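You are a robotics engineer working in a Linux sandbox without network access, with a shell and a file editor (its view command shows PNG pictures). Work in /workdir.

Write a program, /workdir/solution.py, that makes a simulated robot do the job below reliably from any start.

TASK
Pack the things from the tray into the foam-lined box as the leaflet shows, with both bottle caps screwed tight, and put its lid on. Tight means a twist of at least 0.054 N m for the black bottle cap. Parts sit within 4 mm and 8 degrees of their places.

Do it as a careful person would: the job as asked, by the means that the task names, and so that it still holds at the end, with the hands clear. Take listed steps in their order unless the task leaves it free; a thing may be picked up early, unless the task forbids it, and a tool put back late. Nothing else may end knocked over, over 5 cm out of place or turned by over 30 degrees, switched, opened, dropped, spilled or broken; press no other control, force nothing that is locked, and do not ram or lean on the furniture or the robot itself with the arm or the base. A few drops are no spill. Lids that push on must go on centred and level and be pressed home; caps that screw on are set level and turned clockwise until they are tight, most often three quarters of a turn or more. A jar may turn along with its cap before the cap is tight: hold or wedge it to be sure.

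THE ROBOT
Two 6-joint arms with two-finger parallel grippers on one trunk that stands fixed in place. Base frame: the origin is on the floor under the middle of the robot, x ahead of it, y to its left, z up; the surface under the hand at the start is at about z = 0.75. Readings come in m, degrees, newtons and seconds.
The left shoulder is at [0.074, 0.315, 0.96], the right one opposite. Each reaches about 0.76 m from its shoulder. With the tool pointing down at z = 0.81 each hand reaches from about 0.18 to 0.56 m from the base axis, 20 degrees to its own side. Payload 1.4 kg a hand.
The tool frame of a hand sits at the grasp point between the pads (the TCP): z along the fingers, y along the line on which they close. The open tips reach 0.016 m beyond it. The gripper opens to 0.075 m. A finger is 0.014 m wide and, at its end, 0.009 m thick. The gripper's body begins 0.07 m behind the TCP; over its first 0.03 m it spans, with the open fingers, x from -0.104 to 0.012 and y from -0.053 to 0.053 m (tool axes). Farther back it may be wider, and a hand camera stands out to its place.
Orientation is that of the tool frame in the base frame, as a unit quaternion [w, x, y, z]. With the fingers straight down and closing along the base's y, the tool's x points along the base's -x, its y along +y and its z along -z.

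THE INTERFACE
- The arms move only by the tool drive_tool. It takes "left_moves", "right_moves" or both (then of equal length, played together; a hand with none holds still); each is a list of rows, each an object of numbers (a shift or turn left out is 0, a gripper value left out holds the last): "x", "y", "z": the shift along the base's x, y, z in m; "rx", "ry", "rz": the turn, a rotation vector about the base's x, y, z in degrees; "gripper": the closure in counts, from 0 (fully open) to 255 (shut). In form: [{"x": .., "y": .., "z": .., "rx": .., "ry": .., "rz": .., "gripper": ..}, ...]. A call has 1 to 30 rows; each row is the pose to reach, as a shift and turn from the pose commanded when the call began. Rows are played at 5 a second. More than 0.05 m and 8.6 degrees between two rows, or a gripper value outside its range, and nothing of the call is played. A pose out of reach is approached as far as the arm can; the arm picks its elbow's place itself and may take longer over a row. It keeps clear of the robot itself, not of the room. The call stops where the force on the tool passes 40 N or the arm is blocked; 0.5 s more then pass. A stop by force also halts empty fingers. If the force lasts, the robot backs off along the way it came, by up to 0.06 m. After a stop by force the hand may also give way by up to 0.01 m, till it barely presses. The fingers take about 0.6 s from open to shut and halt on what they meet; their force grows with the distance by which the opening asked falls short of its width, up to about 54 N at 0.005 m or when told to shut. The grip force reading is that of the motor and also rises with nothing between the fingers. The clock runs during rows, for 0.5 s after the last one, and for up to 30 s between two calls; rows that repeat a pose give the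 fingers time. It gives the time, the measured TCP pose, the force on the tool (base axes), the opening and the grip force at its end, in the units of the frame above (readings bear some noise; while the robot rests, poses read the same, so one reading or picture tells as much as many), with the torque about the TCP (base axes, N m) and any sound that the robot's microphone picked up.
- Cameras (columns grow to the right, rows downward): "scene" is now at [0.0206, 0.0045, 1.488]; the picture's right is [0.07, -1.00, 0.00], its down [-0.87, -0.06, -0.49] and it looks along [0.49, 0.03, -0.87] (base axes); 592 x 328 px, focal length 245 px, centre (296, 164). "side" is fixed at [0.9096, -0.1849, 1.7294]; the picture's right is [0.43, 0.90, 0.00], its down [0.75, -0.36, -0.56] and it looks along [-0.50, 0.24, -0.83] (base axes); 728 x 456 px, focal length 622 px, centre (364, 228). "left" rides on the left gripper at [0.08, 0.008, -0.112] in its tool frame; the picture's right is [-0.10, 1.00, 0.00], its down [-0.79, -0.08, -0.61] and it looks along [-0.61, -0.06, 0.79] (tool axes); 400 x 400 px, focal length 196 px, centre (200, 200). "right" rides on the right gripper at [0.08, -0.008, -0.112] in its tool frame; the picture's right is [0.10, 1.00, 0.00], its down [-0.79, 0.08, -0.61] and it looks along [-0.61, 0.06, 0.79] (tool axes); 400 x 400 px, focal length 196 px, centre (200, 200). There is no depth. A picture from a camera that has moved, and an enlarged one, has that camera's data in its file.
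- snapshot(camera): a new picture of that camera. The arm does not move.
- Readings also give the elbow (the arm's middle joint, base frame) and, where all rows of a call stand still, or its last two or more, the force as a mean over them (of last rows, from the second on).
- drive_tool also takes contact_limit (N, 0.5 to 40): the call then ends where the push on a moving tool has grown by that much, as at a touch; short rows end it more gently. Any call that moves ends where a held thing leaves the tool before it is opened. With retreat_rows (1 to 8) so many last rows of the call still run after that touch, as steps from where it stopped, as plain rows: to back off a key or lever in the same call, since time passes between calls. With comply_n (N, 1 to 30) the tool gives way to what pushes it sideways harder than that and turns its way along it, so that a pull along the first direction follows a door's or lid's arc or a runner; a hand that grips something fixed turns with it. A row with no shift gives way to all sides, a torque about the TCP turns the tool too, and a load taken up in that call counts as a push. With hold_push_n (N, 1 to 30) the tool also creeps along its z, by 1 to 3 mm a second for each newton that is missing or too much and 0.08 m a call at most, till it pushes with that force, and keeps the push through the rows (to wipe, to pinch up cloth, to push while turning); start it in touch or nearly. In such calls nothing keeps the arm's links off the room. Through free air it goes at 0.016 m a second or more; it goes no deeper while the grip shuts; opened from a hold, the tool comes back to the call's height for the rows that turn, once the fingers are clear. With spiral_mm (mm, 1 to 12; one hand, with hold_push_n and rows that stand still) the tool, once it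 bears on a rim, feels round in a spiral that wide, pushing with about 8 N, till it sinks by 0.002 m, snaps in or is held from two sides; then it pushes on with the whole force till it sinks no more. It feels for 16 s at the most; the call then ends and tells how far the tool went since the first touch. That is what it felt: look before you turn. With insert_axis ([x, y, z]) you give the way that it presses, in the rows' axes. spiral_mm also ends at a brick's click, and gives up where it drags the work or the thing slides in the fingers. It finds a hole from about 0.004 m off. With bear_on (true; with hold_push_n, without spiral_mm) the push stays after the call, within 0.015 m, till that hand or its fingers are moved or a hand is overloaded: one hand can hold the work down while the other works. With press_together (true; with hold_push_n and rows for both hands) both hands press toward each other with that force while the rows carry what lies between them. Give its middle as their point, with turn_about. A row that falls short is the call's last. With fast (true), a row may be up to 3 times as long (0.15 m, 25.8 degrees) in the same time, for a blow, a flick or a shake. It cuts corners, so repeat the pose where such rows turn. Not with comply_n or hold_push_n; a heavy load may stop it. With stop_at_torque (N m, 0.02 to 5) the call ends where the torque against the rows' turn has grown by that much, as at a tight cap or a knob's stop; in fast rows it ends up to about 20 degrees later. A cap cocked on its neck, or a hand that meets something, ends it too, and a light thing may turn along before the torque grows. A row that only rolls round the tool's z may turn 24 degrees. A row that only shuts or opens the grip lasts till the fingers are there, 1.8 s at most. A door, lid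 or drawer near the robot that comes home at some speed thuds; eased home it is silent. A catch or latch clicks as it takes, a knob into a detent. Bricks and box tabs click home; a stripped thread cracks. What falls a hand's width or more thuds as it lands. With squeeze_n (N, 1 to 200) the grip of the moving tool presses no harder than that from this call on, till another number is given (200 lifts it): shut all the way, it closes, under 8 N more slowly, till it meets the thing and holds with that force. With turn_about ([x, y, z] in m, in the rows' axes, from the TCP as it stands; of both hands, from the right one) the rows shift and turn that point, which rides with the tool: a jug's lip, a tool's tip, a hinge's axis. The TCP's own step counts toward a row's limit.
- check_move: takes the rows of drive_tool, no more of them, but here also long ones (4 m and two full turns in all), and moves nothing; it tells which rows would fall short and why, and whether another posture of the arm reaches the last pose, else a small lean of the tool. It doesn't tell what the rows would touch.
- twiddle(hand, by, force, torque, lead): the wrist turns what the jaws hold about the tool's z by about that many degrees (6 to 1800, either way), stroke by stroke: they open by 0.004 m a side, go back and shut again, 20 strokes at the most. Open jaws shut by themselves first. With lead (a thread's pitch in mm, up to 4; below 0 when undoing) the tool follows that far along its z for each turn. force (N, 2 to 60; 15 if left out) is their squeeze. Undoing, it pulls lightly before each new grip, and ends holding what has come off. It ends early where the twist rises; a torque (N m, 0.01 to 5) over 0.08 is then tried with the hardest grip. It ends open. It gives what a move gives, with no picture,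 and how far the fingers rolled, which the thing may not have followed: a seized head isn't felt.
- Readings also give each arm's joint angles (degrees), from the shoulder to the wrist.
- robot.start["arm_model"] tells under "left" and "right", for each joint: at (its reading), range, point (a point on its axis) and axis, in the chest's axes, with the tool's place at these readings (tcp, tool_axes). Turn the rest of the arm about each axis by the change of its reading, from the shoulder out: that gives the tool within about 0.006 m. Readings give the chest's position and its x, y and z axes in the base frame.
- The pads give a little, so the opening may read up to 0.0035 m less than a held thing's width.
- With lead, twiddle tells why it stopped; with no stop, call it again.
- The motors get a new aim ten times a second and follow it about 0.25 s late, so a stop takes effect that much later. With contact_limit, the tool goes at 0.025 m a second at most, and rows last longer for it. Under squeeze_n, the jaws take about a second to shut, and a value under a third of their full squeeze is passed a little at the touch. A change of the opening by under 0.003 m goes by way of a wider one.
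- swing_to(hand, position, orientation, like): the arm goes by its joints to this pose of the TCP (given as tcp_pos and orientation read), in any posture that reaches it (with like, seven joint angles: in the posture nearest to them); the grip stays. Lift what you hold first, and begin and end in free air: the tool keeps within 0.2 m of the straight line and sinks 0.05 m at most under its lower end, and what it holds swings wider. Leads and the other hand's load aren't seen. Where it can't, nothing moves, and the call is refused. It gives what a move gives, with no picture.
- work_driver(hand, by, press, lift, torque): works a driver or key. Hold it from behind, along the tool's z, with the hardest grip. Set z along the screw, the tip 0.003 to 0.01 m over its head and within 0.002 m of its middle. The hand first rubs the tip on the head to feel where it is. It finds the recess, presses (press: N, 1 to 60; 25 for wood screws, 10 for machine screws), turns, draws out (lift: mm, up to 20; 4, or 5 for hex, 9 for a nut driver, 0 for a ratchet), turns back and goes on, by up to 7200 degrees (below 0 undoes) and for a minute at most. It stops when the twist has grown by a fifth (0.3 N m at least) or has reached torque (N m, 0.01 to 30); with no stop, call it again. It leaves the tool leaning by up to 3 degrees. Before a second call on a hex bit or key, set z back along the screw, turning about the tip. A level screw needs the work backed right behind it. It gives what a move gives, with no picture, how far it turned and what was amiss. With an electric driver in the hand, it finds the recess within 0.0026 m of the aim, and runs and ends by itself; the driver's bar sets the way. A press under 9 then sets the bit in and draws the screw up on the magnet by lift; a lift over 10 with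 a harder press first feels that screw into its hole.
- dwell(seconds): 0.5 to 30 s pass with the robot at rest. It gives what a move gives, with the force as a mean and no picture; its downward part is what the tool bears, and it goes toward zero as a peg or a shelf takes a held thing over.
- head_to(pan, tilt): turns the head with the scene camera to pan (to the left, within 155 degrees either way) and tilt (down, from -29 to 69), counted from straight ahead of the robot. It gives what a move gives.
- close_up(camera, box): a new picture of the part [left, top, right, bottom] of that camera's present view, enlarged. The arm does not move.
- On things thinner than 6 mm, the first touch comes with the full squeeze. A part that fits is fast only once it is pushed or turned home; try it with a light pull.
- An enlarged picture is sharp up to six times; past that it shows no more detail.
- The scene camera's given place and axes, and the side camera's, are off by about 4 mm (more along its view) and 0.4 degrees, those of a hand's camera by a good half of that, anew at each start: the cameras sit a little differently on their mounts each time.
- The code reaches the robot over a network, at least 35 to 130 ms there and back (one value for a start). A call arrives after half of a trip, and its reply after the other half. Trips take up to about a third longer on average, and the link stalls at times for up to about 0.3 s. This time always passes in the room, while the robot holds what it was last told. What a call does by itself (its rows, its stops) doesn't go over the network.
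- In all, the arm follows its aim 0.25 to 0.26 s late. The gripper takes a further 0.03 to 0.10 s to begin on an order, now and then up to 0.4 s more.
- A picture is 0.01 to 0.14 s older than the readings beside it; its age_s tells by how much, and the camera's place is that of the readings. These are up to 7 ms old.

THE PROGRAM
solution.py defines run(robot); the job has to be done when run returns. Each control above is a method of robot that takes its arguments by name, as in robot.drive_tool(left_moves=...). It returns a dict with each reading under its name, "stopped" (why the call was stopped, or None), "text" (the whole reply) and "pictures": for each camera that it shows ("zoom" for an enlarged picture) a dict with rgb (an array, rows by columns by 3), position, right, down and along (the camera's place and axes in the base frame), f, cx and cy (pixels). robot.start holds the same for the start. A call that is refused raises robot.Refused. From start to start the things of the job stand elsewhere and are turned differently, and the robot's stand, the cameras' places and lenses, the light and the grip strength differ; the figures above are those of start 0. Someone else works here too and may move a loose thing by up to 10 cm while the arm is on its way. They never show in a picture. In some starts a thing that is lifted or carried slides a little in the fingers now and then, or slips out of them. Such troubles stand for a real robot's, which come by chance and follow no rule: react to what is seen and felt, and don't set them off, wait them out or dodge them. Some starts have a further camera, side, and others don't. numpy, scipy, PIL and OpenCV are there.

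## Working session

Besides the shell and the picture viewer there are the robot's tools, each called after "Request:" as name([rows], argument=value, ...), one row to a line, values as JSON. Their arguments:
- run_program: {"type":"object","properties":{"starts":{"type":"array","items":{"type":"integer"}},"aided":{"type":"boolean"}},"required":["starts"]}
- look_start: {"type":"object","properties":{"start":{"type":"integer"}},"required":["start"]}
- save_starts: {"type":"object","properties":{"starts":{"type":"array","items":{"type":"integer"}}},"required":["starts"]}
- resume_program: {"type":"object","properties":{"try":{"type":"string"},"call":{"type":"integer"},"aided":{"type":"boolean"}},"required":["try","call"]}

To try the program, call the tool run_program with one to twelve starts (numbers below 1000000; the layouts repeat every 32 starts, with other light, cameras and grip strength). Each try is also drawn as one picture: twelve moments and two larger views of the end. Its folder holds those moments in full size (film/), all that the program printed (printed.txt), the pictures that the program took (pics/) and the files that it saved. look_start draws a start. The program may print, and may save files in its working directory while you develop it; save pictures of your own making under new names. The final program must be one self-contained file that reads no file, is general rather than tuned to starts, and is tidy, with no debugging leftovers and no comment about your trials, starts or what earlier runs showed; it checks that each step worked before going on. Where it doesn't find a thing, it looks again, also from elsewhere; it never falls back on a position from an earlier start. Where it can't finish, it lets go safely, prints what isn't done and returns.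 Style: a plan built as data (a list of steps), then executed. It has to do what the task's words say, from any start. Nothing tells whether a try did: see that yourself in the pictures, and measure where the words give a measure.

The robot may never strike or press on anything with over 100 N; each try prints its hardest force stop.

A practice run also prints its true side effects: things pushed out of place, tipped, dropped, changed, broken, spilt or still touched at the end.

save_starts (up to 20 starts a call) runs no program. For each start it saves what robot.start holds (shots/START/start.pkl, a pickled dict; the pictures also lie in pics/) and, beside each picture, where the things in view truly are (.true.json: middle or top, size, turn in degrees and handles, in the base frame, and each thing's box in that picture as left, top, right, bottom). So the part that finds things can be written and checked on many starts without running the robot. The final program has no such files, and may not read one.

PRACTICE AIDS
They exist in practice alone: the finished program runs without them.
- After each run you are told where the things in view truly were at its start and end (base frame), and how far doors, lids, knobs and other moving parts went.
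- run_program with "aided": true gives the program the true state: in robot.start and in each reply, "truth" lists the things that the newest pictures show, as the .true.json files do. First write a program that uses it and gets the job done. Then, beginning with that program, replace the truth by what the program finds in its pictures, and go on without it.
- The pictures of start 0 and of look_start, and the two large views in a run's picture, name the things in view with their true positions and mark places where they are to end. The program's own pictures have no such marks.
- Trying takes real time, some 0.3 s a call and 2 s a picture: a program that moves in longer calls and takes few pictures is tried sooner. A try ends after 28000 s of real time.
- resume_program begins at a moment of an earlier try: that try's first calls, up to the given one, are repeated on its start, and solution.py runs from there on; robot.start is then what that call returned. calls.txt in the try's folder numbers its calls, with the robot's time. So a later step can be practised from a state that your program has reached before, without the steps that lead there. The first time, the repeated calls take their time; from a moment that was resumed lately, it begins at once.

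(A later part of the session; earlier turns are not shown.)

```bash
cd /workdir; cat src/60_plan.py src/62_find.py
```

```text
# ---------------------------------------------------------------- grasps and ways from place to place

LIFT = 0.09         # how far a hand goes straight up from a grasp, and comes straight down
FINGER_GAP = 0.004  # between each open finger and the part
LEAST_ROOM = 0.002  # between the hand and anything else
CARRY_COST = 2.0
HOLDS = {  # the width, depth and height of what the fingers may close on, in mm, if not the whole part
    'teal bottle': (24, 24, 52), 'brown bottle': (24, 24, 52), 'charger': (27, 27, 40), 'heater': (50, 27, 53),
    'adaptor': (60, 30, 46), 'red reel': (38, 18, 54), 'white reel': (38, 18, 54), 'green tube': (99, 18, 54),
    'white tube': (99, 18, 54), 'lid': (44, 14, 18)}
LOW_STYLES = {'cap': [(0, 0, 1.5, 0), (0, 0, -1.5, 0.5)], 'lid': [(0, 0, 5, 0), (0, 0, 2, 0.3)]}


@dataclass
class Grasps:
    tools: np.ndarray   # poses of the tool in the part's frame
    widths: np.ndarray
    costs: np.ndarray


@cache
def grasps_for(kind):
    """Ways to hold a part: across each of its axes, from all round, deep or shallow, in the middle or near a corner."""
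    shape = SHAPES[kind]
    size = np.array(HOLDS[kind]) * MM if kind in HOLDS else shape.size
    middle, half, rows = np.array([0, 0, size[Z] / 2]), np.minimum(size, shape.size) / 2, []
    if kind == 'lid':
        middle[Z] = shape.size[Z] - half[Z]
    for axis, sign, angle in itertools.product((X, Y, Z), (-1, 1), np.arange(-165, 181, 15) * DEG):
        if size[axis] > 0.067 or (axis == Z and kind in HOLDS):
            continue
        across = sign * np.eye(3)[axis]
        along = to_pose(np.r_[across * angle, 0, 0, 0])[:3, :3] @ ([0, 0, -1] if axis != Z else [0, -1, 0])
        tool = np.eye(4)
        tool[:3, :3] = np.c_[np.cross(across, along), across, along]
        side = -np.sign(along.round(3))
        main = side * (abs(along) > abs(along).max() - 1e-3) * ([1, 1, 1] if abs(along[Z]) < 0.1 else [0, 0, 1])
        top = side * [0, 0, 1] if abs(along[Z]) > 0.1 else main
        styles = [(top, 16, 10, 0), (top, 16, 6, 0.05), (top, 14, 3, 0.2), (side, 14, 7, 0.3), (side, 8, 3, 1.0)]
        for toward, inset, depth, cost in LOW_STYLES.get(kind, styles):
            point = middle + toward * np.maximum(half - inset * MM, 0)
            pose = shift(*(point + along * (depth - 16) * MM)) @ tool
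            rows.append((pose, size[axis], cost + (0 if axis == Y else 0.25) + 2 * abs(point[X]) / 0.1))
    if kind == 'cap':
        rows = [(turn(Z, yaw) @ pose, width, cost) for pose, width, cost in rows for yaw in np.arange(0, 180, 15) * DEG
                if abs(pose[Y, Y]) > 0.9 and pose[Z, Z] < -0.4]
    tools, widths, costs = map(np.array, zip(*rows))
    _, first = np.unique(tools.reshape(-1, 16).round(4), axis=0, return_index=True)
    hand, body = (hand_solids(24), shape.solids[:1]) if kind == 'lid' else (hand_solids(40)[8:], shape.solids)
    first = first[clearance(hand, tools[first], [(np.eye(4), body)]) > 3 * MM]
    return Grasps(tools[first], widths[first], costs[first])


@cache
def askew_grasps(kind):
    """Grasps for an upright part that is too far off for a square one: the fingers meet its faces at an angle."""
    square, shape = grasps_for(kind), SHAPES[kind]
    keep = (square.tools[:, 2, 2] < -0.4) & (abs(square.tools[:, 2, 1]) < 0.1) & (square.widths < 0.04)
    bases, rows = square.tools[keep], []
    size = np.minimum(np.array(HOLDS.get(kind, (999,) * 3)) * MM, shape.size)
    grid = np.meshgrid(*(np.linspace(-side / 2, side / 2, int(side / 0.004) + 2) for side in size))
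    body = np.stack(grid, -1).reshape(-1, 3) + [0, 0, size[Z] / 2]
    for twist, tilt in itertools.product((-30, -15, 0, 15, 30), (-40, -30, -20, -10, 0, 10, 20, 30, 40)):
        angle = np.hypot(twist, tilt)
        if not 0 < angle < 43:
            continue
        level = shift(*bases[:, :3, 3].T) @ turn(Z, np.arctan2(-bases[:, 0, 1], bases[:, 1, 1]))
        tools = level @ turn(Z, twist * DEG) @ turn(X, tilt * DEG) @ inverse(level) @ bases
        tools = tools @ shift(z=square.widths[keep] / 2 * np.tan(abs(tilt) * DEG))
        x, y, z = np.moveaxis(apply(inverse(tools), body), -1, 0)
        between = (x < 0.009) & (x > np.where(z > 0.005, -0.008, -0.05)) & (z < 0.017)
        low, high = np.where(between, y, 1).min(1), np.where(between, y, -1).max(1)
        good = (0.01 < high - low) & (high - low < WIDEST - 0.012)
        rows.append((tools[good] @ shift(y=(low + high)[good] / 2), np.ceil((high - low)[good] / 0.004 + 0.5) * 0.004,
                     square.costs[keep][good] + (angle / 25) ** 2))
    return Grasps(*map(np.concatenate, zip(*rows)))


def open_hand(width):
    return hand_solids(round(min(width + 2 * FINGER_GAP, WIDEST) / MM))


def reach_costs(arm, tools):
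    """What it costs to work at these tool poses, by their slant and reach alone; infinite where it can't be done."""
    slant = np.arccos(np.clip(-tools[..., 2, 2], -1, 1))
    camera_up = tools[..., 2, 0] > 0
    costs = np.full(slant.shape, np.inf)
    upright = (abs(tools[..., 2, 1]) < 0.72) & (slant < np.where(camera_up, 46, 76) * DEG)
    leeway = np.minimum(arm.model.leeway(tools[upright]), arm.model.leeway(shift(z=0.03) @ tools[upright]))
    strain = 3 * np.maximum(1 - leeway / (10 * DEG), 0) ** 2 + (slant[upright] / (50 * DEG)) ** 2 * (1 + camera_up[upright])
    costs[upright] = np.where(leeway > 1.5 * DEG, 0.5 * strain, np.inf)
    return costs


def station_costs(arm, pose, grasps, obstacles, least=LEAST_ROOM):
    """What it costs to take a part from a pose, or leave it there, with each grasp."""
    tools = pose @ grasps.tools
    costs = reach_costs(arm, tools)
    for width in np.unique(grasps.widths):
        index = np.flatnonzero(np.isfinite(costs) & (grasps.widths == width))
        room = np.full(len(index), 0.009)
        for height in (0, 0.012, 0.028, 0.05, LIFT):
            left = room > least
            if left.any():
                raised = arm.above(tools[index[left]], height)
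                room[left] = np.minimum(room[left], clearance(open_hand(width), raised, obstacles, 0.009))
                room[left] *= arm.model.leeway(raised) > 1 * DEG
        costs[index] += np.where(room > least, 2.5 * (1 - room / 0.009) ** 2, np.inf)
    for tool in arm.mishaps:
        costs += 3 * np.exp(-((tools - tool)[:, :3] ** 2).sum(1) @ [8, 8, 8, 2000])
    return costs


@dataclass
class Leg:
    """One carry: an arm takes a part by a grasp and leaves it at its place or, if not final, at a resting place."""
    arm: Arm
    grasp: np.ndarray
    width: float
    end: np.ndarray
    final: bool
    cost: float


def first_leg(arms, grasps, take, leave, ends, rests, obstacles, direct):
    """The first carry of the cheapest chain of carries that ends at one of the ends.

    Take and leave (for each end) are the costs for each arm and grasp. The resting places come as poses and costs,
    and are checked for room only once a chain uses them.
    """
    carry = CARRY_COST + np.tile(grasps.costs, len(arms))
    if not np.isfinite(take).any() or not np.isfinite(leave).any():
        return None
    stops, checked = np.full((1, len(carry)), np.inf), set()
    if not direct or (take + carry + leave.min(0)).min() > 2.1 * CARRY_COST:
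        poses, prices = rests()
        stops = np.concatenate([reach_costs(arm, poses[:, None] @ grasps.tools) for arm in arms], 1)
        stops = np.vstack([stops + prices[:, None] / 2, np.full(len(carry), np.inf)]).astype(np.float32)
    for _ in range(250):
        levels = [carry + leave.min(0)]  # what is still to pay with a part in hand and so many stops ahead
        totals = [take + levels[0] + (0 if direct else np.inf)]
        while len(levels) < 4 and np.min(totals) > 1.1 * CARRY_COST * (len(levels) + 1):
            levels.append(carry + (stops + (stops + levels[-1]).min(1)[:, None]).min(0))
            totals.append(take + levels[-1])
        count, first = np.unravel_index(np.argmin(totals), np.shape(totals))
        if not np.isfinite(totals[count][first]):
            return None
        chain, held = [], first
        for level in levels[:count][::-1]:
            chain.append(int((stops[:, held] + (stops + level).min(1)).argmin()))
            held = (stops[chain[-1]] + level).argmin()
        if checked.issuperset(chain):
            arm, index = divmod(first, len(grasps.tools))
            end = poses[chain[0]] if chain else ends[leave[:, first].argmin()]
            return Leg(arms[arm], grasps.tools[index], grasps.widths[index], end, not chain, totals[count][first])
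        for k in set(chain) - checked:
            stops[k] = np.concatenate([station_costs(arm, poses[k], grasps, obstacles) for arm in arms]) + prices[k] / 2
            checked.add(k)
    return None


def postures(shape):
    """The ways in which a part can rest on a flat surface, upright first."""
    result = []
    for tip in (np.eye(4), turn(X, np.pi / 2), turn(Y, np.pi / 2)):
        corners = np.vstack([apply(tip, solid.corners) - [0, 0, solid.radius] for solid in shape.solids])
        result.append(shift(*-apply(tip, shape.middle)[0, :2], -corners[:, 2].min()) @ tip)
    return result


def resting_places(shape, surface, half, obstacles, upright):
    """Free poses on a level surface of the given half sizes, and what each costs for being near other things."""
    xs, ys = (axis.ravel() for axis in np.meshgrid(*(np.linspace(0.012 - side, side - 0.012, 21) for side in half)))
    places = surface @ shift(xs, ys)
    free = clearance([drum(2, 9, 60)], places, obstacles, 0.07)
    kept = []
    for i in np.argsort(-free.round(3) - 0.1 * np.hypot(xs, ys), kind='stable'):
        if free[i] > 0.02 and all(np.hypot(xs[i] - xs[k], ys[i] - ys[k]) > 0.03 for k in kept):
            kept.append(i)
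    poses = np.concatenate([(places[kept][:, None] @ turn(Z, np.arange(0, 360 if k else 180, 15) * DEG) @ posture)
                            .reshape(-1, 4, 4) for k, posture in enumerate(postures(shape)[:1 if upright else 3])])
    room = clearance([block(*shape.size[:2] / MM, 0, shape.size[Z] / MM)], poses, obstacles, 0.04)
    good = (abs(apply(inverse(surface) @ poses, shape.corners)[..., :2]) < half).all((1, 2)) & (room > 0.012)
    return poses[good], 1.5 * (1 - room[good] / 0.04) ** 2


def squared(held, kind, part):
    """How a part sits in the tool's frame once the fingers have centred it and turned it some of the way square."""
    pads, axis = np.array([0, 0, 0.01]), abs(held[Y, :3]).argmax()
    across = unit(held[:3, :2] @ held[Y, :2]) if kind == 'cap' and axis != Z else held[:3, axis] * np.sign(held[Y, axis])
    offset = across * (across @ (apply(held, SHAPES[kind].middle)[0] - pads))
    twist = unit(np.cross(across, [0, 1, 0])) * np.arccos(min(across[Y], 1))
    return shift(*pads) @ to_pose(np.r_[twist * part, 0, 0, 0]) @ shift(*-pads - offset) @ held


# ---------------------------------------------------------------- finding parts

PAINTS = {  # brightness, red over green and yellow over blue, as logarithms against the tray's grey; spread of brightness
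    'teal': (-0.45, -0.65, -0.3, 0.4), 'brown': (-0.8, 0.33, 0.3, 0.3), 'blue': (-0.25, -0.33, -0.72, 0.45),
    'pink': (0, 0.34, 0.14, 0.45), 'orange': (-0.25, 0.47, 0.95, 0.4), 'red': (-0.5, 0.78, 0.45, 0.35),
    'green': (-0.25, -0.22, 0.3, 0.35), 'yellow': (0, 0.12, 0.88, 0.45), 'purple': (-0.1, 0.21, -0.25, 0.45),
    'beige': (-0.05, 0.17, 0.38, 0.45), 'black': (-1, 0, 0, 0.3), 'white': (0.5, 0, 0.04, 0.2),
    'tray': (0, 0, 0, 0.2), 'table': (-0.27, 0.21, 0.73, 0.25)}
COLOURS = {
    'battery': ['blue'], 'teal bottle': ['teal'], 'red reel': ['red'], 'cotton buds': ['purple'], 'soap': ['pink'],
    'charger': ['orange'], 'green tube': ['green'], 'plasters': ['yellow'], 'thread': ['beige'], 'brown bottle': ['brown'],
    'adaptor': ['black'], 'heater': ['white'], 'white reel': ['patterned'], 'white tube': ['patterned'],
    'cap': ['black']}
OPPONENTS = np.array([[1, 1, 1], [3, -3, 0], [1.5, 1.5, -3]]) / 3
SEARCH_CELL = 4 * MM
SLICES = np.array([10, 30, 45, 62]) * MM   # heights over the ground at which colours are sought


def tones(view):
    return cv2.transform(np.log(cv2.GaussianBlur(view.rgb.astype(np.float32), (0, 0), 0.8) + 8), OPPONENTS)


def tone_of(views, points, paint):
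    """How grey shows in the views, judged by a surface of a known paint."""
    points = points.reshape(-1, 3)
    seen = np.concatenate([sample(tones(view), view.project(points)[None])[0][view.sees(points)] for view in views])
    return np.median(seen, 0) - PAINTS[paint][:3]


def paint_maps(view, grey):
    """For each paint, how likely each pixel is to show it."""
    image, maps = tones(view) - np.float32(grey), {}
    for name, (*tone, scatter) in PAINTS.items():
        sigma = np.r_[scatter, 0.04 + 0.17 * np.abs(tone[1:]) + 0.04 * np.hypot(*tone[1:])]
        strain = cv2.transform(np.square((image - np.float32(tone)) / np.float32(sigma)), np.ones((1, 3)))
        maps[name] = (1 + strain / 8) ** -6
    total = sum(maps.values()) + 0.01
    maps = {name: likelihood / total for name, likelihood in maps.items()}
    detail = cv2.GaussianBlur(abs(image[..., 0] - cv2.GaussianBlur(image[..., 0], (0, 0), 1.5)), (0, 0), 3)
    maps['patterned'] = (maps['black'] + maps['tray'] + maps['white']) * detail ** 2 / (detail ** 2 + 0.025 ** 2)
    return maps


class Search:
    """Seeks parts in a set of views, over a grid of points on which they may rest."""

    def __init__(self, views, grey, ground):
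        self.views, self.ground = views, ground
        self.edges = [edge_maps(view.contrast, 1.2) for view in views]
        self.paints = [paint_maps(view, grey) for view in views]
        self.slices = [ground.reshape(-1, 3) + [0, 0, height] for height in SLICES]
        self.open = [[view.sees(points) / self.distance(view, points) ** 2 for view in views] for points in self.slices]
        self.known, self.room = [], np.ones(ground.shape[:2])
        solid = cv2.GaussianBlur(np.maximum(self.votes(['table'], 0), ground[..., Z] > TABLE_Z + 1 * MM), (0, 0), 2)
        self.solid = np.minimum(maximum_filter(solid, 17) / 0.4, 1)

    @staticmethod
    def distance(view, points):
        return np.linalg.norm(points - view.pose[:3, 3], axis=-1)

    def exclude(self, pose, solids):
        """Takes a known thing, and what it hides, out of the search."""
        self.known.append((pose, solids))
        for points, weights in zip(self.slices, self.open):
            local = apply(inverse(pose), points)
            for view, weight in zip(self.views, weights):
                weight[hidden(local, apply(inverse(pose), view.pose[:3, 3])[0], solids, 2 * MM)] = 0
        for solid in solids:
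            outside = abs(apply(inverse(pose), self.ground + [0, 0, SLICES[0]]) - solid.middle) - solid.half
            self.room = np.minimum(self.room, np.linalg.norm(np.maximum(outside, 0), axis=2))

    def colour(self, paints, i, points):
        pixels = self.views[i].project(points)
        return sum(sample(self.paints[i][paint], pixels) for paint in paints)

    def votes(self, paints, layer):
        """For each ground point, how far the views agree on these paints in one of the slices."""
        points, weights = self.slices[layer].reshape(self.ground.shape), np.reshape(self.open[layer], (-1, *self.room.shape))
        return sum(weight * self.colour(paints, i, points) for i, weight in enumerate(weights)) / (weights.sum(0) + 15)

    def spots(self, kind, height):
        """The ground points over which the kind's colours stand out up to some height, best first."""
        blur = np.linalg.norm(SHAPES[kind].size[:2]) / SEARCH_CELL / 6
        votes = np.mean([self.votes(COLOURS[kind], layer) for layer in np.flatnonzero(SLICES < height)], 0)
        votes = cv2.GaussianBlur(votes, (0, 0), blur) - cv2.GaussianBlur(votes, (0, 0), 5 + 2 * blur)
        return [self.ground[j, i] for j, i in peaks(votes * self.solid * np.minimum(self.room / 0.022, 1), 10, 7)]

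    def scan(self, kind, spot, posture, turns):
        """The likeliest poses of a part near a spot, in one posture."""
        shape = SHAPES[kind]
        reach = 3 + int(np.linalg.norm(shape.size) / 0.022)
        steps = np.arange(-reach, reach + 1) * 3 * MM
        offsets = np.array([(x, y, 0) for x in steps for y in steps])[:, None]
        yaws = np.linspace(0, turns * np.pi, 1 + int(turns * (6 + np.linalg.norm(shape.size) / 0.009)), endpoint=False)
        poses, scores = shift(*spot) @ turn(Z, yaws) @ posture, np.zeros((len(yaws), len(offsets)))
        for i in self.nearest(spot, 5):
            view = self.views[i]
            for pose, score in zip(poses, scores):
                edges = visible_edges(shape, pose, view)
                points, along, worth = (column[::1 + len(edges[0]) // 50] for column in edges)
                if len(points) > 5:
                    layers = direction_bins(edge_geometry(points, along, pose, view)[1])
                    x, y = view.project(apply(pose, points) + offsets).round().astype(int).clip(0, len(view.rgb) - 1).T
                    score += worth @ self.edges[i][layers[:, None], y, x] / (worth.sum() + 5)
                    inner = apply(pose, 0.7 * points[::3] + 0.3 * shape.middle)
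                    score += 0.15 * self.colour(COLOURS[kind], i, inner + offsets).mean(1)
        return [shift(steps[a], steps[b]) @ poses[k] for k, a, b in peaks(scores.reshape(-1, len(steps), len(steps)), 2, 3)]

    def nearest(self, spot, count):
        """The views that show the most around a spot."""
        points = spot + np.array([(x, y, z) for x in (-0.01, 0.01) for y in (-0.01, 0.01) for z in (0.015, 0.045)])
        worth = np.array([view.sees(points, self.known).sum() / self.distance(view, spot) for view in self.views])
        return [i for i in np.argsort(-worth)[:count] if worth[i] > 0]

    def judge(self, kind, pose, tilt):
        """Fits a part near a pose and gives a mark for its edges and colours."""
        shape, chosen = SHAPES[kind], self.nearest(pose[:3, 3], 7)
        sigma = lever(inverse(pose) @ shift(*pose[:3, 3])) @ spread((tilt, tilt, 6), (4, 4, 0.7 + tilt / 3))
        found = refine(shape, pose, [self.views[i] for i in chosen], sigma, 3 * MM, self.known)
        inner, colours = apply(found.pose, 0.7 * shape.points[::5] + 0.3 * shape.middle), [np.zeros(5)]
        colours += [self.colour(COLOURS[kind], i, inner[None])[0][self.views[i].sees(inner, self.known)] for i in chosen]
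        overlap = -clearance(shape.solids, found.pose, self.known, 0.001)[0]
        return (found.support * found.count / (found.count + 15) + 0.3 * np.concatenate(colours).mean()
                - (overlap > 0.004)), found.pose

    def best(self, kind, lying, phantoms):
        """The mark and the pose of the likeliest part of a kind, other than the phantoms."""
        shape, found = SHAPES[kind], []
        turns = 0 if kind == 'cap' and not lying else 1 + lying

        def around(spot, stances):
            for stance in stances:
                for guess in self.scan(kind, spot, stance, turns):
                    mark, pose = self.judge(kind, guess, 3 if lying else 0.1)
                    false = any(other.kind == kind and gap(other.pose, pose)[0] < 0.008 for other in phantoms)
                    found.append((mark - false, pose, spot[Z], stance))
            return max(found, key=lambda one: one[0])

        for count, spot in enumerate(self.spots(kind, 0.02 if lying else shape.size[Z])):
            mark, pose, level, stance = around(spot, postures(shape)[1:] if lying else [np.eye(4)])
            if mark > 0.8 - 0.01 * count:
                break
        return around(np.r_[apply(pose, shape.middle)[0, :2], level], [stance])[:2]
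```

```bash
cd /workdir; cat src/40_see.py src/45_room.py src/50_arm.py
```

```text
# ---------------------------------------------------------------- pictures and model fitting

def camera_pose(picture):
    pose = shift(*picture['position'])
    pose[:3, :3] = Rotation.from_matrix(np.c_[picture['right'], picture['down'], picture['along']]).as_matrix()
    return pose


class View:
    """A picture with its camera's pose, and what of the robot stands in its way."""

    def __init__(self, picture, pose=None, blockers=()):
        self.rgb = np.asarray(picture['rgb'], np.uint8)
        self.focal = float(picture['f'])
        self.centre = np.array([picture['cx'], picture['cy']], float) - 0.5
        self.pose = camera_pose(picture) if pose is None else pose
        self.blockers = list(blockers)
        self.contrast = 8 * np.log(cv2.GaussianBlur(self.rgb.astype(np.float32), (0, 0), 0.6) + 50)

    def project(self, points):
        local = apply(inverse(self.pose), points)
        return local[..., :2] / np.maximum(local[..., 2:], 1e-3) * self.focal + self.centre

    def sees(self, points, blockers=(), margin=1 * MM):
        """Which points lie in the picture and are not behind a (pose, solids) blocker."""
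        pixels = self.project(points)
        seen = (pixels > 3).all(1) & (pixels < np.array(self.rgb.shape[1::-1]) - 4).all(1)
        for pose, solids in [*self.blockers, *blockers]:
            if seen.any():
                local = apply(inverse(pose), np.vstack([points[seen], self.pose[:3, 3]]))
                seen[seen] = ~hidden(local[:-1], local[-1], solids, margin)
        return seen

    def edge_peaks(self, pixels, normals, reach):
        """Offsets and strengths of the edges that cross short lines through the pixels."""
        offsets = np.arange(-reach - 1, reach + 1.01, 0.5)
        lines = pixels[:, None] + offsets[:, None] * normals[:, None]
        sideways = (normals[:, ::-1] * [1, -1])[:, None] * (1.0 if self.focal < 500 else 2.0)
        profile = sum(sample(self.contrast, lines + k * sideways, cv2.INTER_CUBIC) for k in (-1, 0, 1)) / 3
        slope = np.linalg.norm(profile[:, 2:] - profile[:, :-2], axis=2)
        before, here, after = slope[:, :-2], slope[:, 1:-1], slope[:, 2:]
        place = offsets[2:-2] + 0.25 * (before - after) / np.minimum(before - 2 * here + after, -1e-6)
        peak = (here > before) & (here >= after)
        return np.where(peak, place, 0), np.where(peak, here ** 2 / (here ** 2 + 0.15), 0)


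def sample(image, pixels, how=cv2.INTER_LINEAR):
    pixels = np.clip(pixels, -10, 30000).astype(np.float32)
    return cv2.remap(image, pixels[..., 0], pixels[..., 1], how, borderMode=cv2.BORDER_REPLICATE)


def hidden(points, eye, solids, margin):
    sight = unit(points - eye)
    result = np.zeros(len(points), bool)
    for solid in solids:
        offset = solid.middle - eye
        near = offset @ offset - (sight @ offset) ** 2 < (solid.reach + abs(margin)) ** 2
        if near.any():
            result[near] |= solid.hides(points[near], eye, margin)
    return result


def visible_edges(shape, pose, view, blockers=()):
    """The edge points of a shape that a view shows, with their directions (both in its frame) and worth."""
    eye = (inverse(pose) @ view.pose)[:3, 3]
    points, index, rim = shape.contour(eye)
    index = index[view.sees(apply(pose, points[index]), blockers)]
    index = index[~hidden(points[index], eye, shape.solids, -0.3 * MM)]
    sharp = rim[index] | (shape.radius[index, 0] < 1 * MM)
    return points[index], shape.along[index], np.where(sharp, 1.0, 0.3)


def edge_geometry(points, along, pose, view):
    """Pixels and picture normals of edge points, and how a small step of the pose moves them along those."""
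    relative = inverse(view.pose) @ pose
    local, direction = apply(relative, points), along @ relative[:3, :3].T
    flat = local[:, :2] / local[:, 2:]
    normals = unit(direction[:, :2] - flat * direction[:, 2:])[:, ::-1] * [-1, 1]
    by_shift = view.focal / local[:, 2:] * np.c_[normals, -(normals * flat).sum(1)] @ relative[:3, :3]
    return flat * view.focal + view.centre, normals, np.c_[np.cross(points, by_shift), by_shift]


@dataclass
class Fit:
    pose: np.ndarray
    support: float      # the share of the edge points in view that lie on an edge of the picture
    count: int          # how many edge points were in view
    information: np.ndarray


def pixels_per_metre(shape, pose, view):
    return view.focal / np.linalg.norm(apply(pose, shape.middle)[0] - view.pose[:3, 3])


def refine(shape, start, views, sigma, slack, blockers=(), expected=None, grain=0.1 * MM):
    """Moves a shape onto the nearest edges in the views, sought within some slack at first and a grain at last.

    The pose is held to the expected one (the start, if none is given) by the standard deviations sigma.
    """
    pose, expected = start, start if expected is None else expected
    scales = [pixels_per_metre(shape, start, view) for view in views]
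    edges = [visible_edges(shape, pose, view, blockers) for view in views]
    if not any(len(worth) for _, _, worth in edges):
        return Fit(start, 0.0, 0, np.zeros((6, 6)))
    finest, prior = max(grain, 0.6 / max(scales)), inverse(sigma @ sigma.T)
    for width in [*np.geomspace(max(slack, finest), finest, 2 + int(2.5 * np.log(max(slack / finest, 1)))), finest]:
        rows = [match_edges(*edge, pose, view, max(width * scale, 0.6))
                for edge, view, scale in zip(edges, views, scales) if len(edge[0])]
        slopes, offsets, strengths, worth = (np.concatenate(column) for column in zip(*rows))
        strain, change = to_step(inverse(expected) @ pose), np.zeros(6)
        for _ in range(3):
            weights = worth * strengths / (1 + (offsets - slopes @ change) ** 2) ** 2 / 4
            information = slopes.T * weights @ slopes
            change = np.linalg.solve(information + prior, slopes.T * weights @ offsets - prior @ strain)
        pose = pose @ to_pose(change)
    support = np.average(strengths * np.exp(-(offsets - slopes @ change) ** 2 / 8), weights=worth)
    return Fit(pose, support, len(worth), information)


def match_edges(points, along, worth, pose, view, width):
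    """For each edge point the likeliest edge within about width pixels, in units of that width."""
    pixels, normals, slopes = edge_geometry(points, along, pose, view)
    offsets, strengths = view.edge_peaks(pixels, normals, int(2 * width + 1.5))
    best = np.arange(len(pixels)), (strengths * np.exp(-offsets ** 2 / (2 * (width + 0.5) ** 2))).argmax(1)
    return slopes / width, offsets[best] / width, strengths[best], worth


def fit(shape, expected, views, sigma, blockers=(), grain=0.1 * MM, tries=3):
    """The pose that suits the views best, of those that lie within a few sigma of the expected one."""
    bins, rows = 49, []
    for view in views:
        points, along, worth = visible_edges(shape, expected, view, blockers)
        if len(points):
            pick = slice(None, None, 1 + len(points) * len(views) // 300)
            pixels, normals, slopes = edge_geometry(points[pick], along[pick], expected, view)
            reach = int(np.clip(3 * np.linalg.norm(slopes @ sigma, axis=1).max(), 6, 120))
            offsets, strengths = view.edge_peaks(pixels, normals, reach)
            cell, profiles = 2 * reach / (bins - 1), np.zeros((len(pixels), bins), np.float32)
            cells = np.rint(offsets.clip(-reach, reach) / cell).astype(int) + bins // 2
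            np.maximum.at(profiles, (np.arange(len(pixels))[:, None], cells), strengths * worth[pick, None])
            rows.append((slopes @ sigma / cell, profiles))
    if not rows:
        return Fit(expected, 0.0, 0, np.zeros((6, 6)))
    slopes, profiles = (np.concatenate(column) for column in zip(*rows))
    random = np.random.default_rng(0)
    steps = 1.2 * random.standard_normal((1500, 6))
    for blur, jitter in ((1.6, 0.3), (1.0, 0.15), (0.6, 0.0)):
        bumps = np.max([np.roll(profiles, k, 1) * np.exp(-k * k / (2 * blur ** 2)) for k in range(-3, 4)], 0)
        bumps = bumps - 0.5 * bumps.mean(1, keepdims=True)
        index = np.rint(steps @ slopes.T).astype(int).clip(-(bins // 2), bins // 2) + bins // 2
        score = bumps[np.arange(len(bumps)), index].mean(1) - 0.004 * (steps ** 2).sum(1)
        steps = steps[np.argsort(-score)[:100]]
        steps = np.repeat(steps, 10, 0) + jitter * random.standard_normal((1000, 6)) if jitter else steps
    found = []
    while len(steps) and len(found) < tries:
        slack = np.linalg.norm(np.r_[[np.linalg.norm(shape.size) / 2] * 3, 1, 1, 1] * sigma.T) / 8
        found.append(refine(shape, expected @ to_pose(sigma @ steps[0]), views, sigma, slack, blockers, expected, grain))
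        steps = steps[np.sqrt((((steps - steps[0]) @ slopes.T) ** 2).mean(1)) > 1.2]
    strains = [np.linalg.solve(sigma, to_step(inverse(expected) @ one.pose)) for one in found]
    return found[np.argmax([one.support - 0.004 * strain @ strain for one, strain in zip(found, strains)])]


def edge_maps(image, blur):
    """How clearly each pixel lies on an edge, for eight directions of the edge's normal."""
    dx, dy = cv2.Sobel(image, -1, 1, 0) / 8, cv2.Sobel(image, -1, 0, 1) / 8
    xx, xy, yy = (cv2.transform(product, np.ones((1, 3))) for product in (dx * dx, dx * dy, dy * dy))
    angles = np.arange(8) * np.pi / 8
    slopes = [np.sqrt(abs(c * c * xx + 2 * c * s * xy + s * s * yy)) for c, s in zip(np.cos(angles), np.sin(angles))]
    clear = [np.maximum(slopes[k] - slopes[k - 4], 0) for k in range(8)]
    return np.array([cv2.GaussianBlur((edge / (edge + 0.4)).astype(np.float32), (0, 0), blur) for edge in clear])


def direction_bins(normals):
    return np.round(np.arctan2(normals[:, 1], normals[:, 0]) / np.pi * 8).astype(int) % 8


def correlate(maps, layers, cells, reach):
    """Mean of the maps under a pattern of cells, for each shift of the pattern within reach (in x and y)."""
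    (nx, ny), total = reach, 0
    for layer, (x, y) in zip(layers, np.round(cells).astype(int)):
        total = total + maps[layer][y - ny:y + ny + 1, x - nx:x + nx + 1]
    return total / len(layers)


def peaks(scores, count, apart):
    """Indices of the highest local maxima."""
    tops = np.argwhere(scores >= maximum_filter(scores, apart, mode='nearest'))
    return tops[np.argsort(-scores[tuple(tops.T)], kind='stable')[:count]]


def sweep(shape, view, middle, reach, yaws, cell, count):
    """The likeliest poses of an upright shape within reach of a point, judged by its upper edges."""
    upper = np.maximum(shape.first[:, 2], shape.second[:, 2]) > 0.99
    points, along = shape.points[upper], shape.along[upper]
    heights, layer = np.unique(points[:, 2].round(3), return_inverse=True)
    reach = (np.array(reach) / cell).astype(int)
    half = reach + int(np.linalg.norm(points[:, :2], axis=1).max() / cell) + 2
    xs, ys = np.meshgrid(*(middle[i] + np.arange(-half[i], half[i] + 1) * cell for i in (X, Y)))
    planes = [view.project(np.dstack([xs, ys, np.full_like(xs, middle[Z] + height)])) for height in heights]
    maps = np.concatenate([edge_maps(sample(view.contrast, plane), 1.0) for plane in planes])
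    scores = []
    for yaw in yaws:
        normals = apply(turn(Z, yaw + np.pi / 2), along)
        cells = apply(turn(Z, yaw), points)[:, :2] / cell + half
        scores.append(correlate(maps, layer * 8 + direction_bins(normals), cells, reach))
    return [standing(middle[X] + (i - reach[X]) * cell, middle[Y] + (j - reach[Y]) * cell, middle[Z], yaws[k])
            for k, j, i in peaks(np.array(scores), count, 5)]


def align(shape, pose, view, reach, blockers=()):
    """Fits a shape in a view whose camera may point well off: by reach pixels, and rolled."""
    maps = np.pad(edge_maps(view.contrast, 1.2), ((0, 0), (reach, reach), (reach, reach)))
    guesses = []
    for roll, closer in itertools.product((-7, -3.5, 0, 3.5, 7), (-10, 0, 10)):
        relative = shift(z=closer * MM) @ turn(Z, roll * DEG) @ inverse(view.pose) @ pose
        points, along, _ = visible_edges(shape, view.pose @ relative, view, blockers)
        if len(points) < 20:
            continue
        pixels, normals, _ = edge_geometry(points[::2], along[::2], view.pose @ relative, view)
        scores = correlate(maps, direction_bins(normals), pixels + reach, (reach, reach))
        moved = np.array(np.unravel_index(scores.argmax(), scores.shape))[::-1] - reach
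        before, after = (unit(np.r_[(pixels.mean(0) + d - view.centre) / view.focal, 1]) for d in (0, moved))
        guesses.append((scores.max(), view.pose @ to_pose(np.r_[np.cross(before, after), 0, 0, 0]) @ relative))
    guesses.sort(key=lambda guess: -guess[0])
    fits = [refine(shape, guess, [view], spread(10, 40), 5 * MM, blockers) for _, guess in guesses[:3]]
    return max(fits, key=lambda found: found.support, default=Fit(pose, 0.0, 0, np.zeros((6, 6))))


# ---------------------------------------------------------------- keeping clear of things

@cache
def directions(solid):
    """The distinct directions of a solid's faces and of its edges."""
    def distinct(vectors):
        same = abs(vectors @ vectors.T) > 0.999
        return vectors[~np.tril(same, -1).any(1)]
    return distinct(solid.planes[:, :3]), distinct(unit([b - a for a, b, *_ in solid.edges()]))


def separation(solid, poses, half):
    """The widest gap along any axis between a solid, at each pose, and a block about the origin."""
    faces, edges = (vectors @ np.swapaxes(poses[:, :3, :3], 1, 2) for vectors in directions(solid))
    crossed = np.cross(edges[:, :, None], np.eye(3)).reshape(len(poses), -1, 3)
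    axes = unit(np.concatenate([np.broadcast_to(np.eye(3), (len(poses), 3, 3)), faces, crossed + [0, 0, 1e-9]], 1))
    extent = axes @ np.swapaxes(apply(poses, solid.corners), 1, 2)
    return (np.maximum(extent.min(2), -extent.max(2)) - abs(axes) @ half).max(1) - solid.radius


def clearance(solids, poses, obstacles, enough=0.03):
    """The least distance from solids, at each of the poses, to the bounds of (pose, solids) obstacles."""
    poses = np.asarray(poses).reshape(-1, 4, 4)
    least = np.full(len(poses), enough)
    blocks = [(pose @ shift(*solid.middle), solid.half) for pose, group in obstacles for solid in group]
    if not blocks or not len(poses):
        return least
    into, halves = inverse(np.array([pose for pose, _ in blocks])), np.array([half for _, half in blocks])
    for solid in solids:
        middles = apply(into, apply(poses, solid.middle)[:, 0])
        bounds = np.linalg.norm(np.maximum(abs(middles) - halves[:, None], 0), axis=2) - solid.reach
        for i in np.argsort(bounds.min(1)):
            near = (bounds[i] < least) & (least > 0)
            if near.any():
                least[near] = np.minimum(least[near], separation(solid, into[i] @ poses[near], halves[i]))
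    return least


# ---------------------------------------------------------------- the arms

OFFSET, BASE, MOUNT, SAG = slice(0, 6), slice(6, 12), slice(12, 18), slice(18, 24)
USUAL_ERRORS = np.r_[np.zeros(7), -0.7, np.zeros(10), 0, 0.05, 0.09, 0.35, 1.08, 0] * DEG
ERROR_SIGMA = np.r_[np.array([0.7, 0.7, 1, 4, 3, 4]) * DEG, np.diag(spread(0.4, (15, 6, 6))), np.diag(spread(0.25, 2.5)),
                    np.array([0.01, 0.04, 0.06, 0.25, 0.25, 0.1]) * DEG]
PICTURE_SIGMA = spread(0.08, 0.4)
PLAY = np.array([0.095, 0.045, 0.025, 0.025, 0.025, 0.065]) * DEG   # by which a link trails its motor
FRICTION = np.array([0.11, 0.23, 0.18, 0.16, 0.12, 0.18]) * DEG     # by which a motor trails its aim


class ArmModel:
    """Where the tool and its camera truly are at given joint readings."""

    def __init__(self, side, mount):
        self.shoulder, self.mount = SHOULDER[side], mount
        self.errors = USUAL_ERRORS.copy()
        self.covariance = np.diag(ERROR_SIGMA ** 2)
        self.sightings = []

    def tool(self, joints, errors=None):
        errors = self.errors if errors is None else errors
        true = joints + errors[OFFSET] + errors[SAG] * weight_torques(joints)
        return self.shoulder @ to_pose(errors[BASE]) @ forward(true)

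    def camera_in_tool(self, errors=None):
        return self.mount @ to_pose((self.errors if errors is None else errors)[MOUNT])

    def joints(self, tool):
        """The readings at which the tool is truly at these poses."""
        joints = backward(inverse(self.shoulder @ to_pose(self.errors[BASE])) @ tool) - self.errors[OFFSET]
        return joints - self.errors[SAG] * weight_torques(joints)

    def leeway(self, tool, which=slice(0, 6)):
        """The angle by which the joints stay inside their limits; negative where a pose can't be reached."""
        true = backward(inverse(self.shoulder @ to_pose(self.errors[BASE])) @ tool)
        low, high = true - np.maximum(self.errors[OFFSET], 0), true - np.minimum(self.errors[OFFSET], 0)
        limits = np.minimum(low - JOINT_LOW, JOINT_HIGH - high)[..., which].min(-1)
        elbow_bent, off_body = (low[..., 2] + 68 * DEG) / 2, low[..., 1] + 32 * DEG
        return np.nan_to_num(np.min([limits, elbow_bent, off_body], 0), nan=-1.0)

    def learn(self, joints, camera, found, landmark):
        """Takes in a fit of a landmark, seen by a camera that was thought to be at the given pose."""
        seen = inverse(camera) @ found.pose
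        shake = lever(inverse(seen)) @ PICTURE_SIGMA
        noise = shake @ shake.T + inverse(found.information + inverse(spread(20, 100) ** 2))
        self.sightings.append((joints, seen, np.linalg.cholesky(inverse(noise)).T, landmark))

    def solve(self):
        """Fits the errors to all sightings and gives each one's misfit, in standard deviations."""
        joints, seen, weights, landmarks = map(np.array, zip(*self.sightings))

        def misfit(errors):
            camera = self.tool(joints, errors) @ self.camera_in_tool(errors)
            return (weights @ to_step(inverse(camera @ seen) @ landmarks)[..., None])[..., 0]

        for step in range(6):
            residual = misfit(self.errors)
            slopes = np.stack([(misfit(self.errors + 1e-6 * e) - residual) / 1e-6 for e in np.eye(24)], -1)
            size = np.sqrt((residual ** 2).mean(1))
            trust = np.repeat(1 / (1 + (size / max(2, 2 * np.median(size))) ** 2) ** 2, 6)
            slopes = slopes.reshape(-1, 24)
            self.covariance = inverse(slopes.T * trust @ slopes + np.diag(ERROR_SIGMA ** -2))
            pull = slopes.T * trust @ residual.ravel() + (self.errors - USUAL_ERRORS) / ERROR_SIGMA ** 2
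            self.errors = self.errors - self.covariance @ pull
        return size


def read_pose(reply, side):
    w, x, y, z = reply[side + '_orientation']
    pose = shift(*reply[side + '_tcp_pos'])
    pose[:3, :3] = Rotation.from_quat([x, y, z, w]).as_matrix()
    return pose


def read_joints(reply, side):
    joints = backward(inverse(SHOULDER[side]) @ read_pose(reply, side))
    if np.isnan(joints).any():
        q, sign = reply[side + '_joint angles'], 1 if side == 'left' else -1
        joints = np.array([-sign * q[0], q[1], q[3] - 90, q[4] - 90, sign * (q[5] - 90), sign * q[6]]) * DEG
    return joints
```

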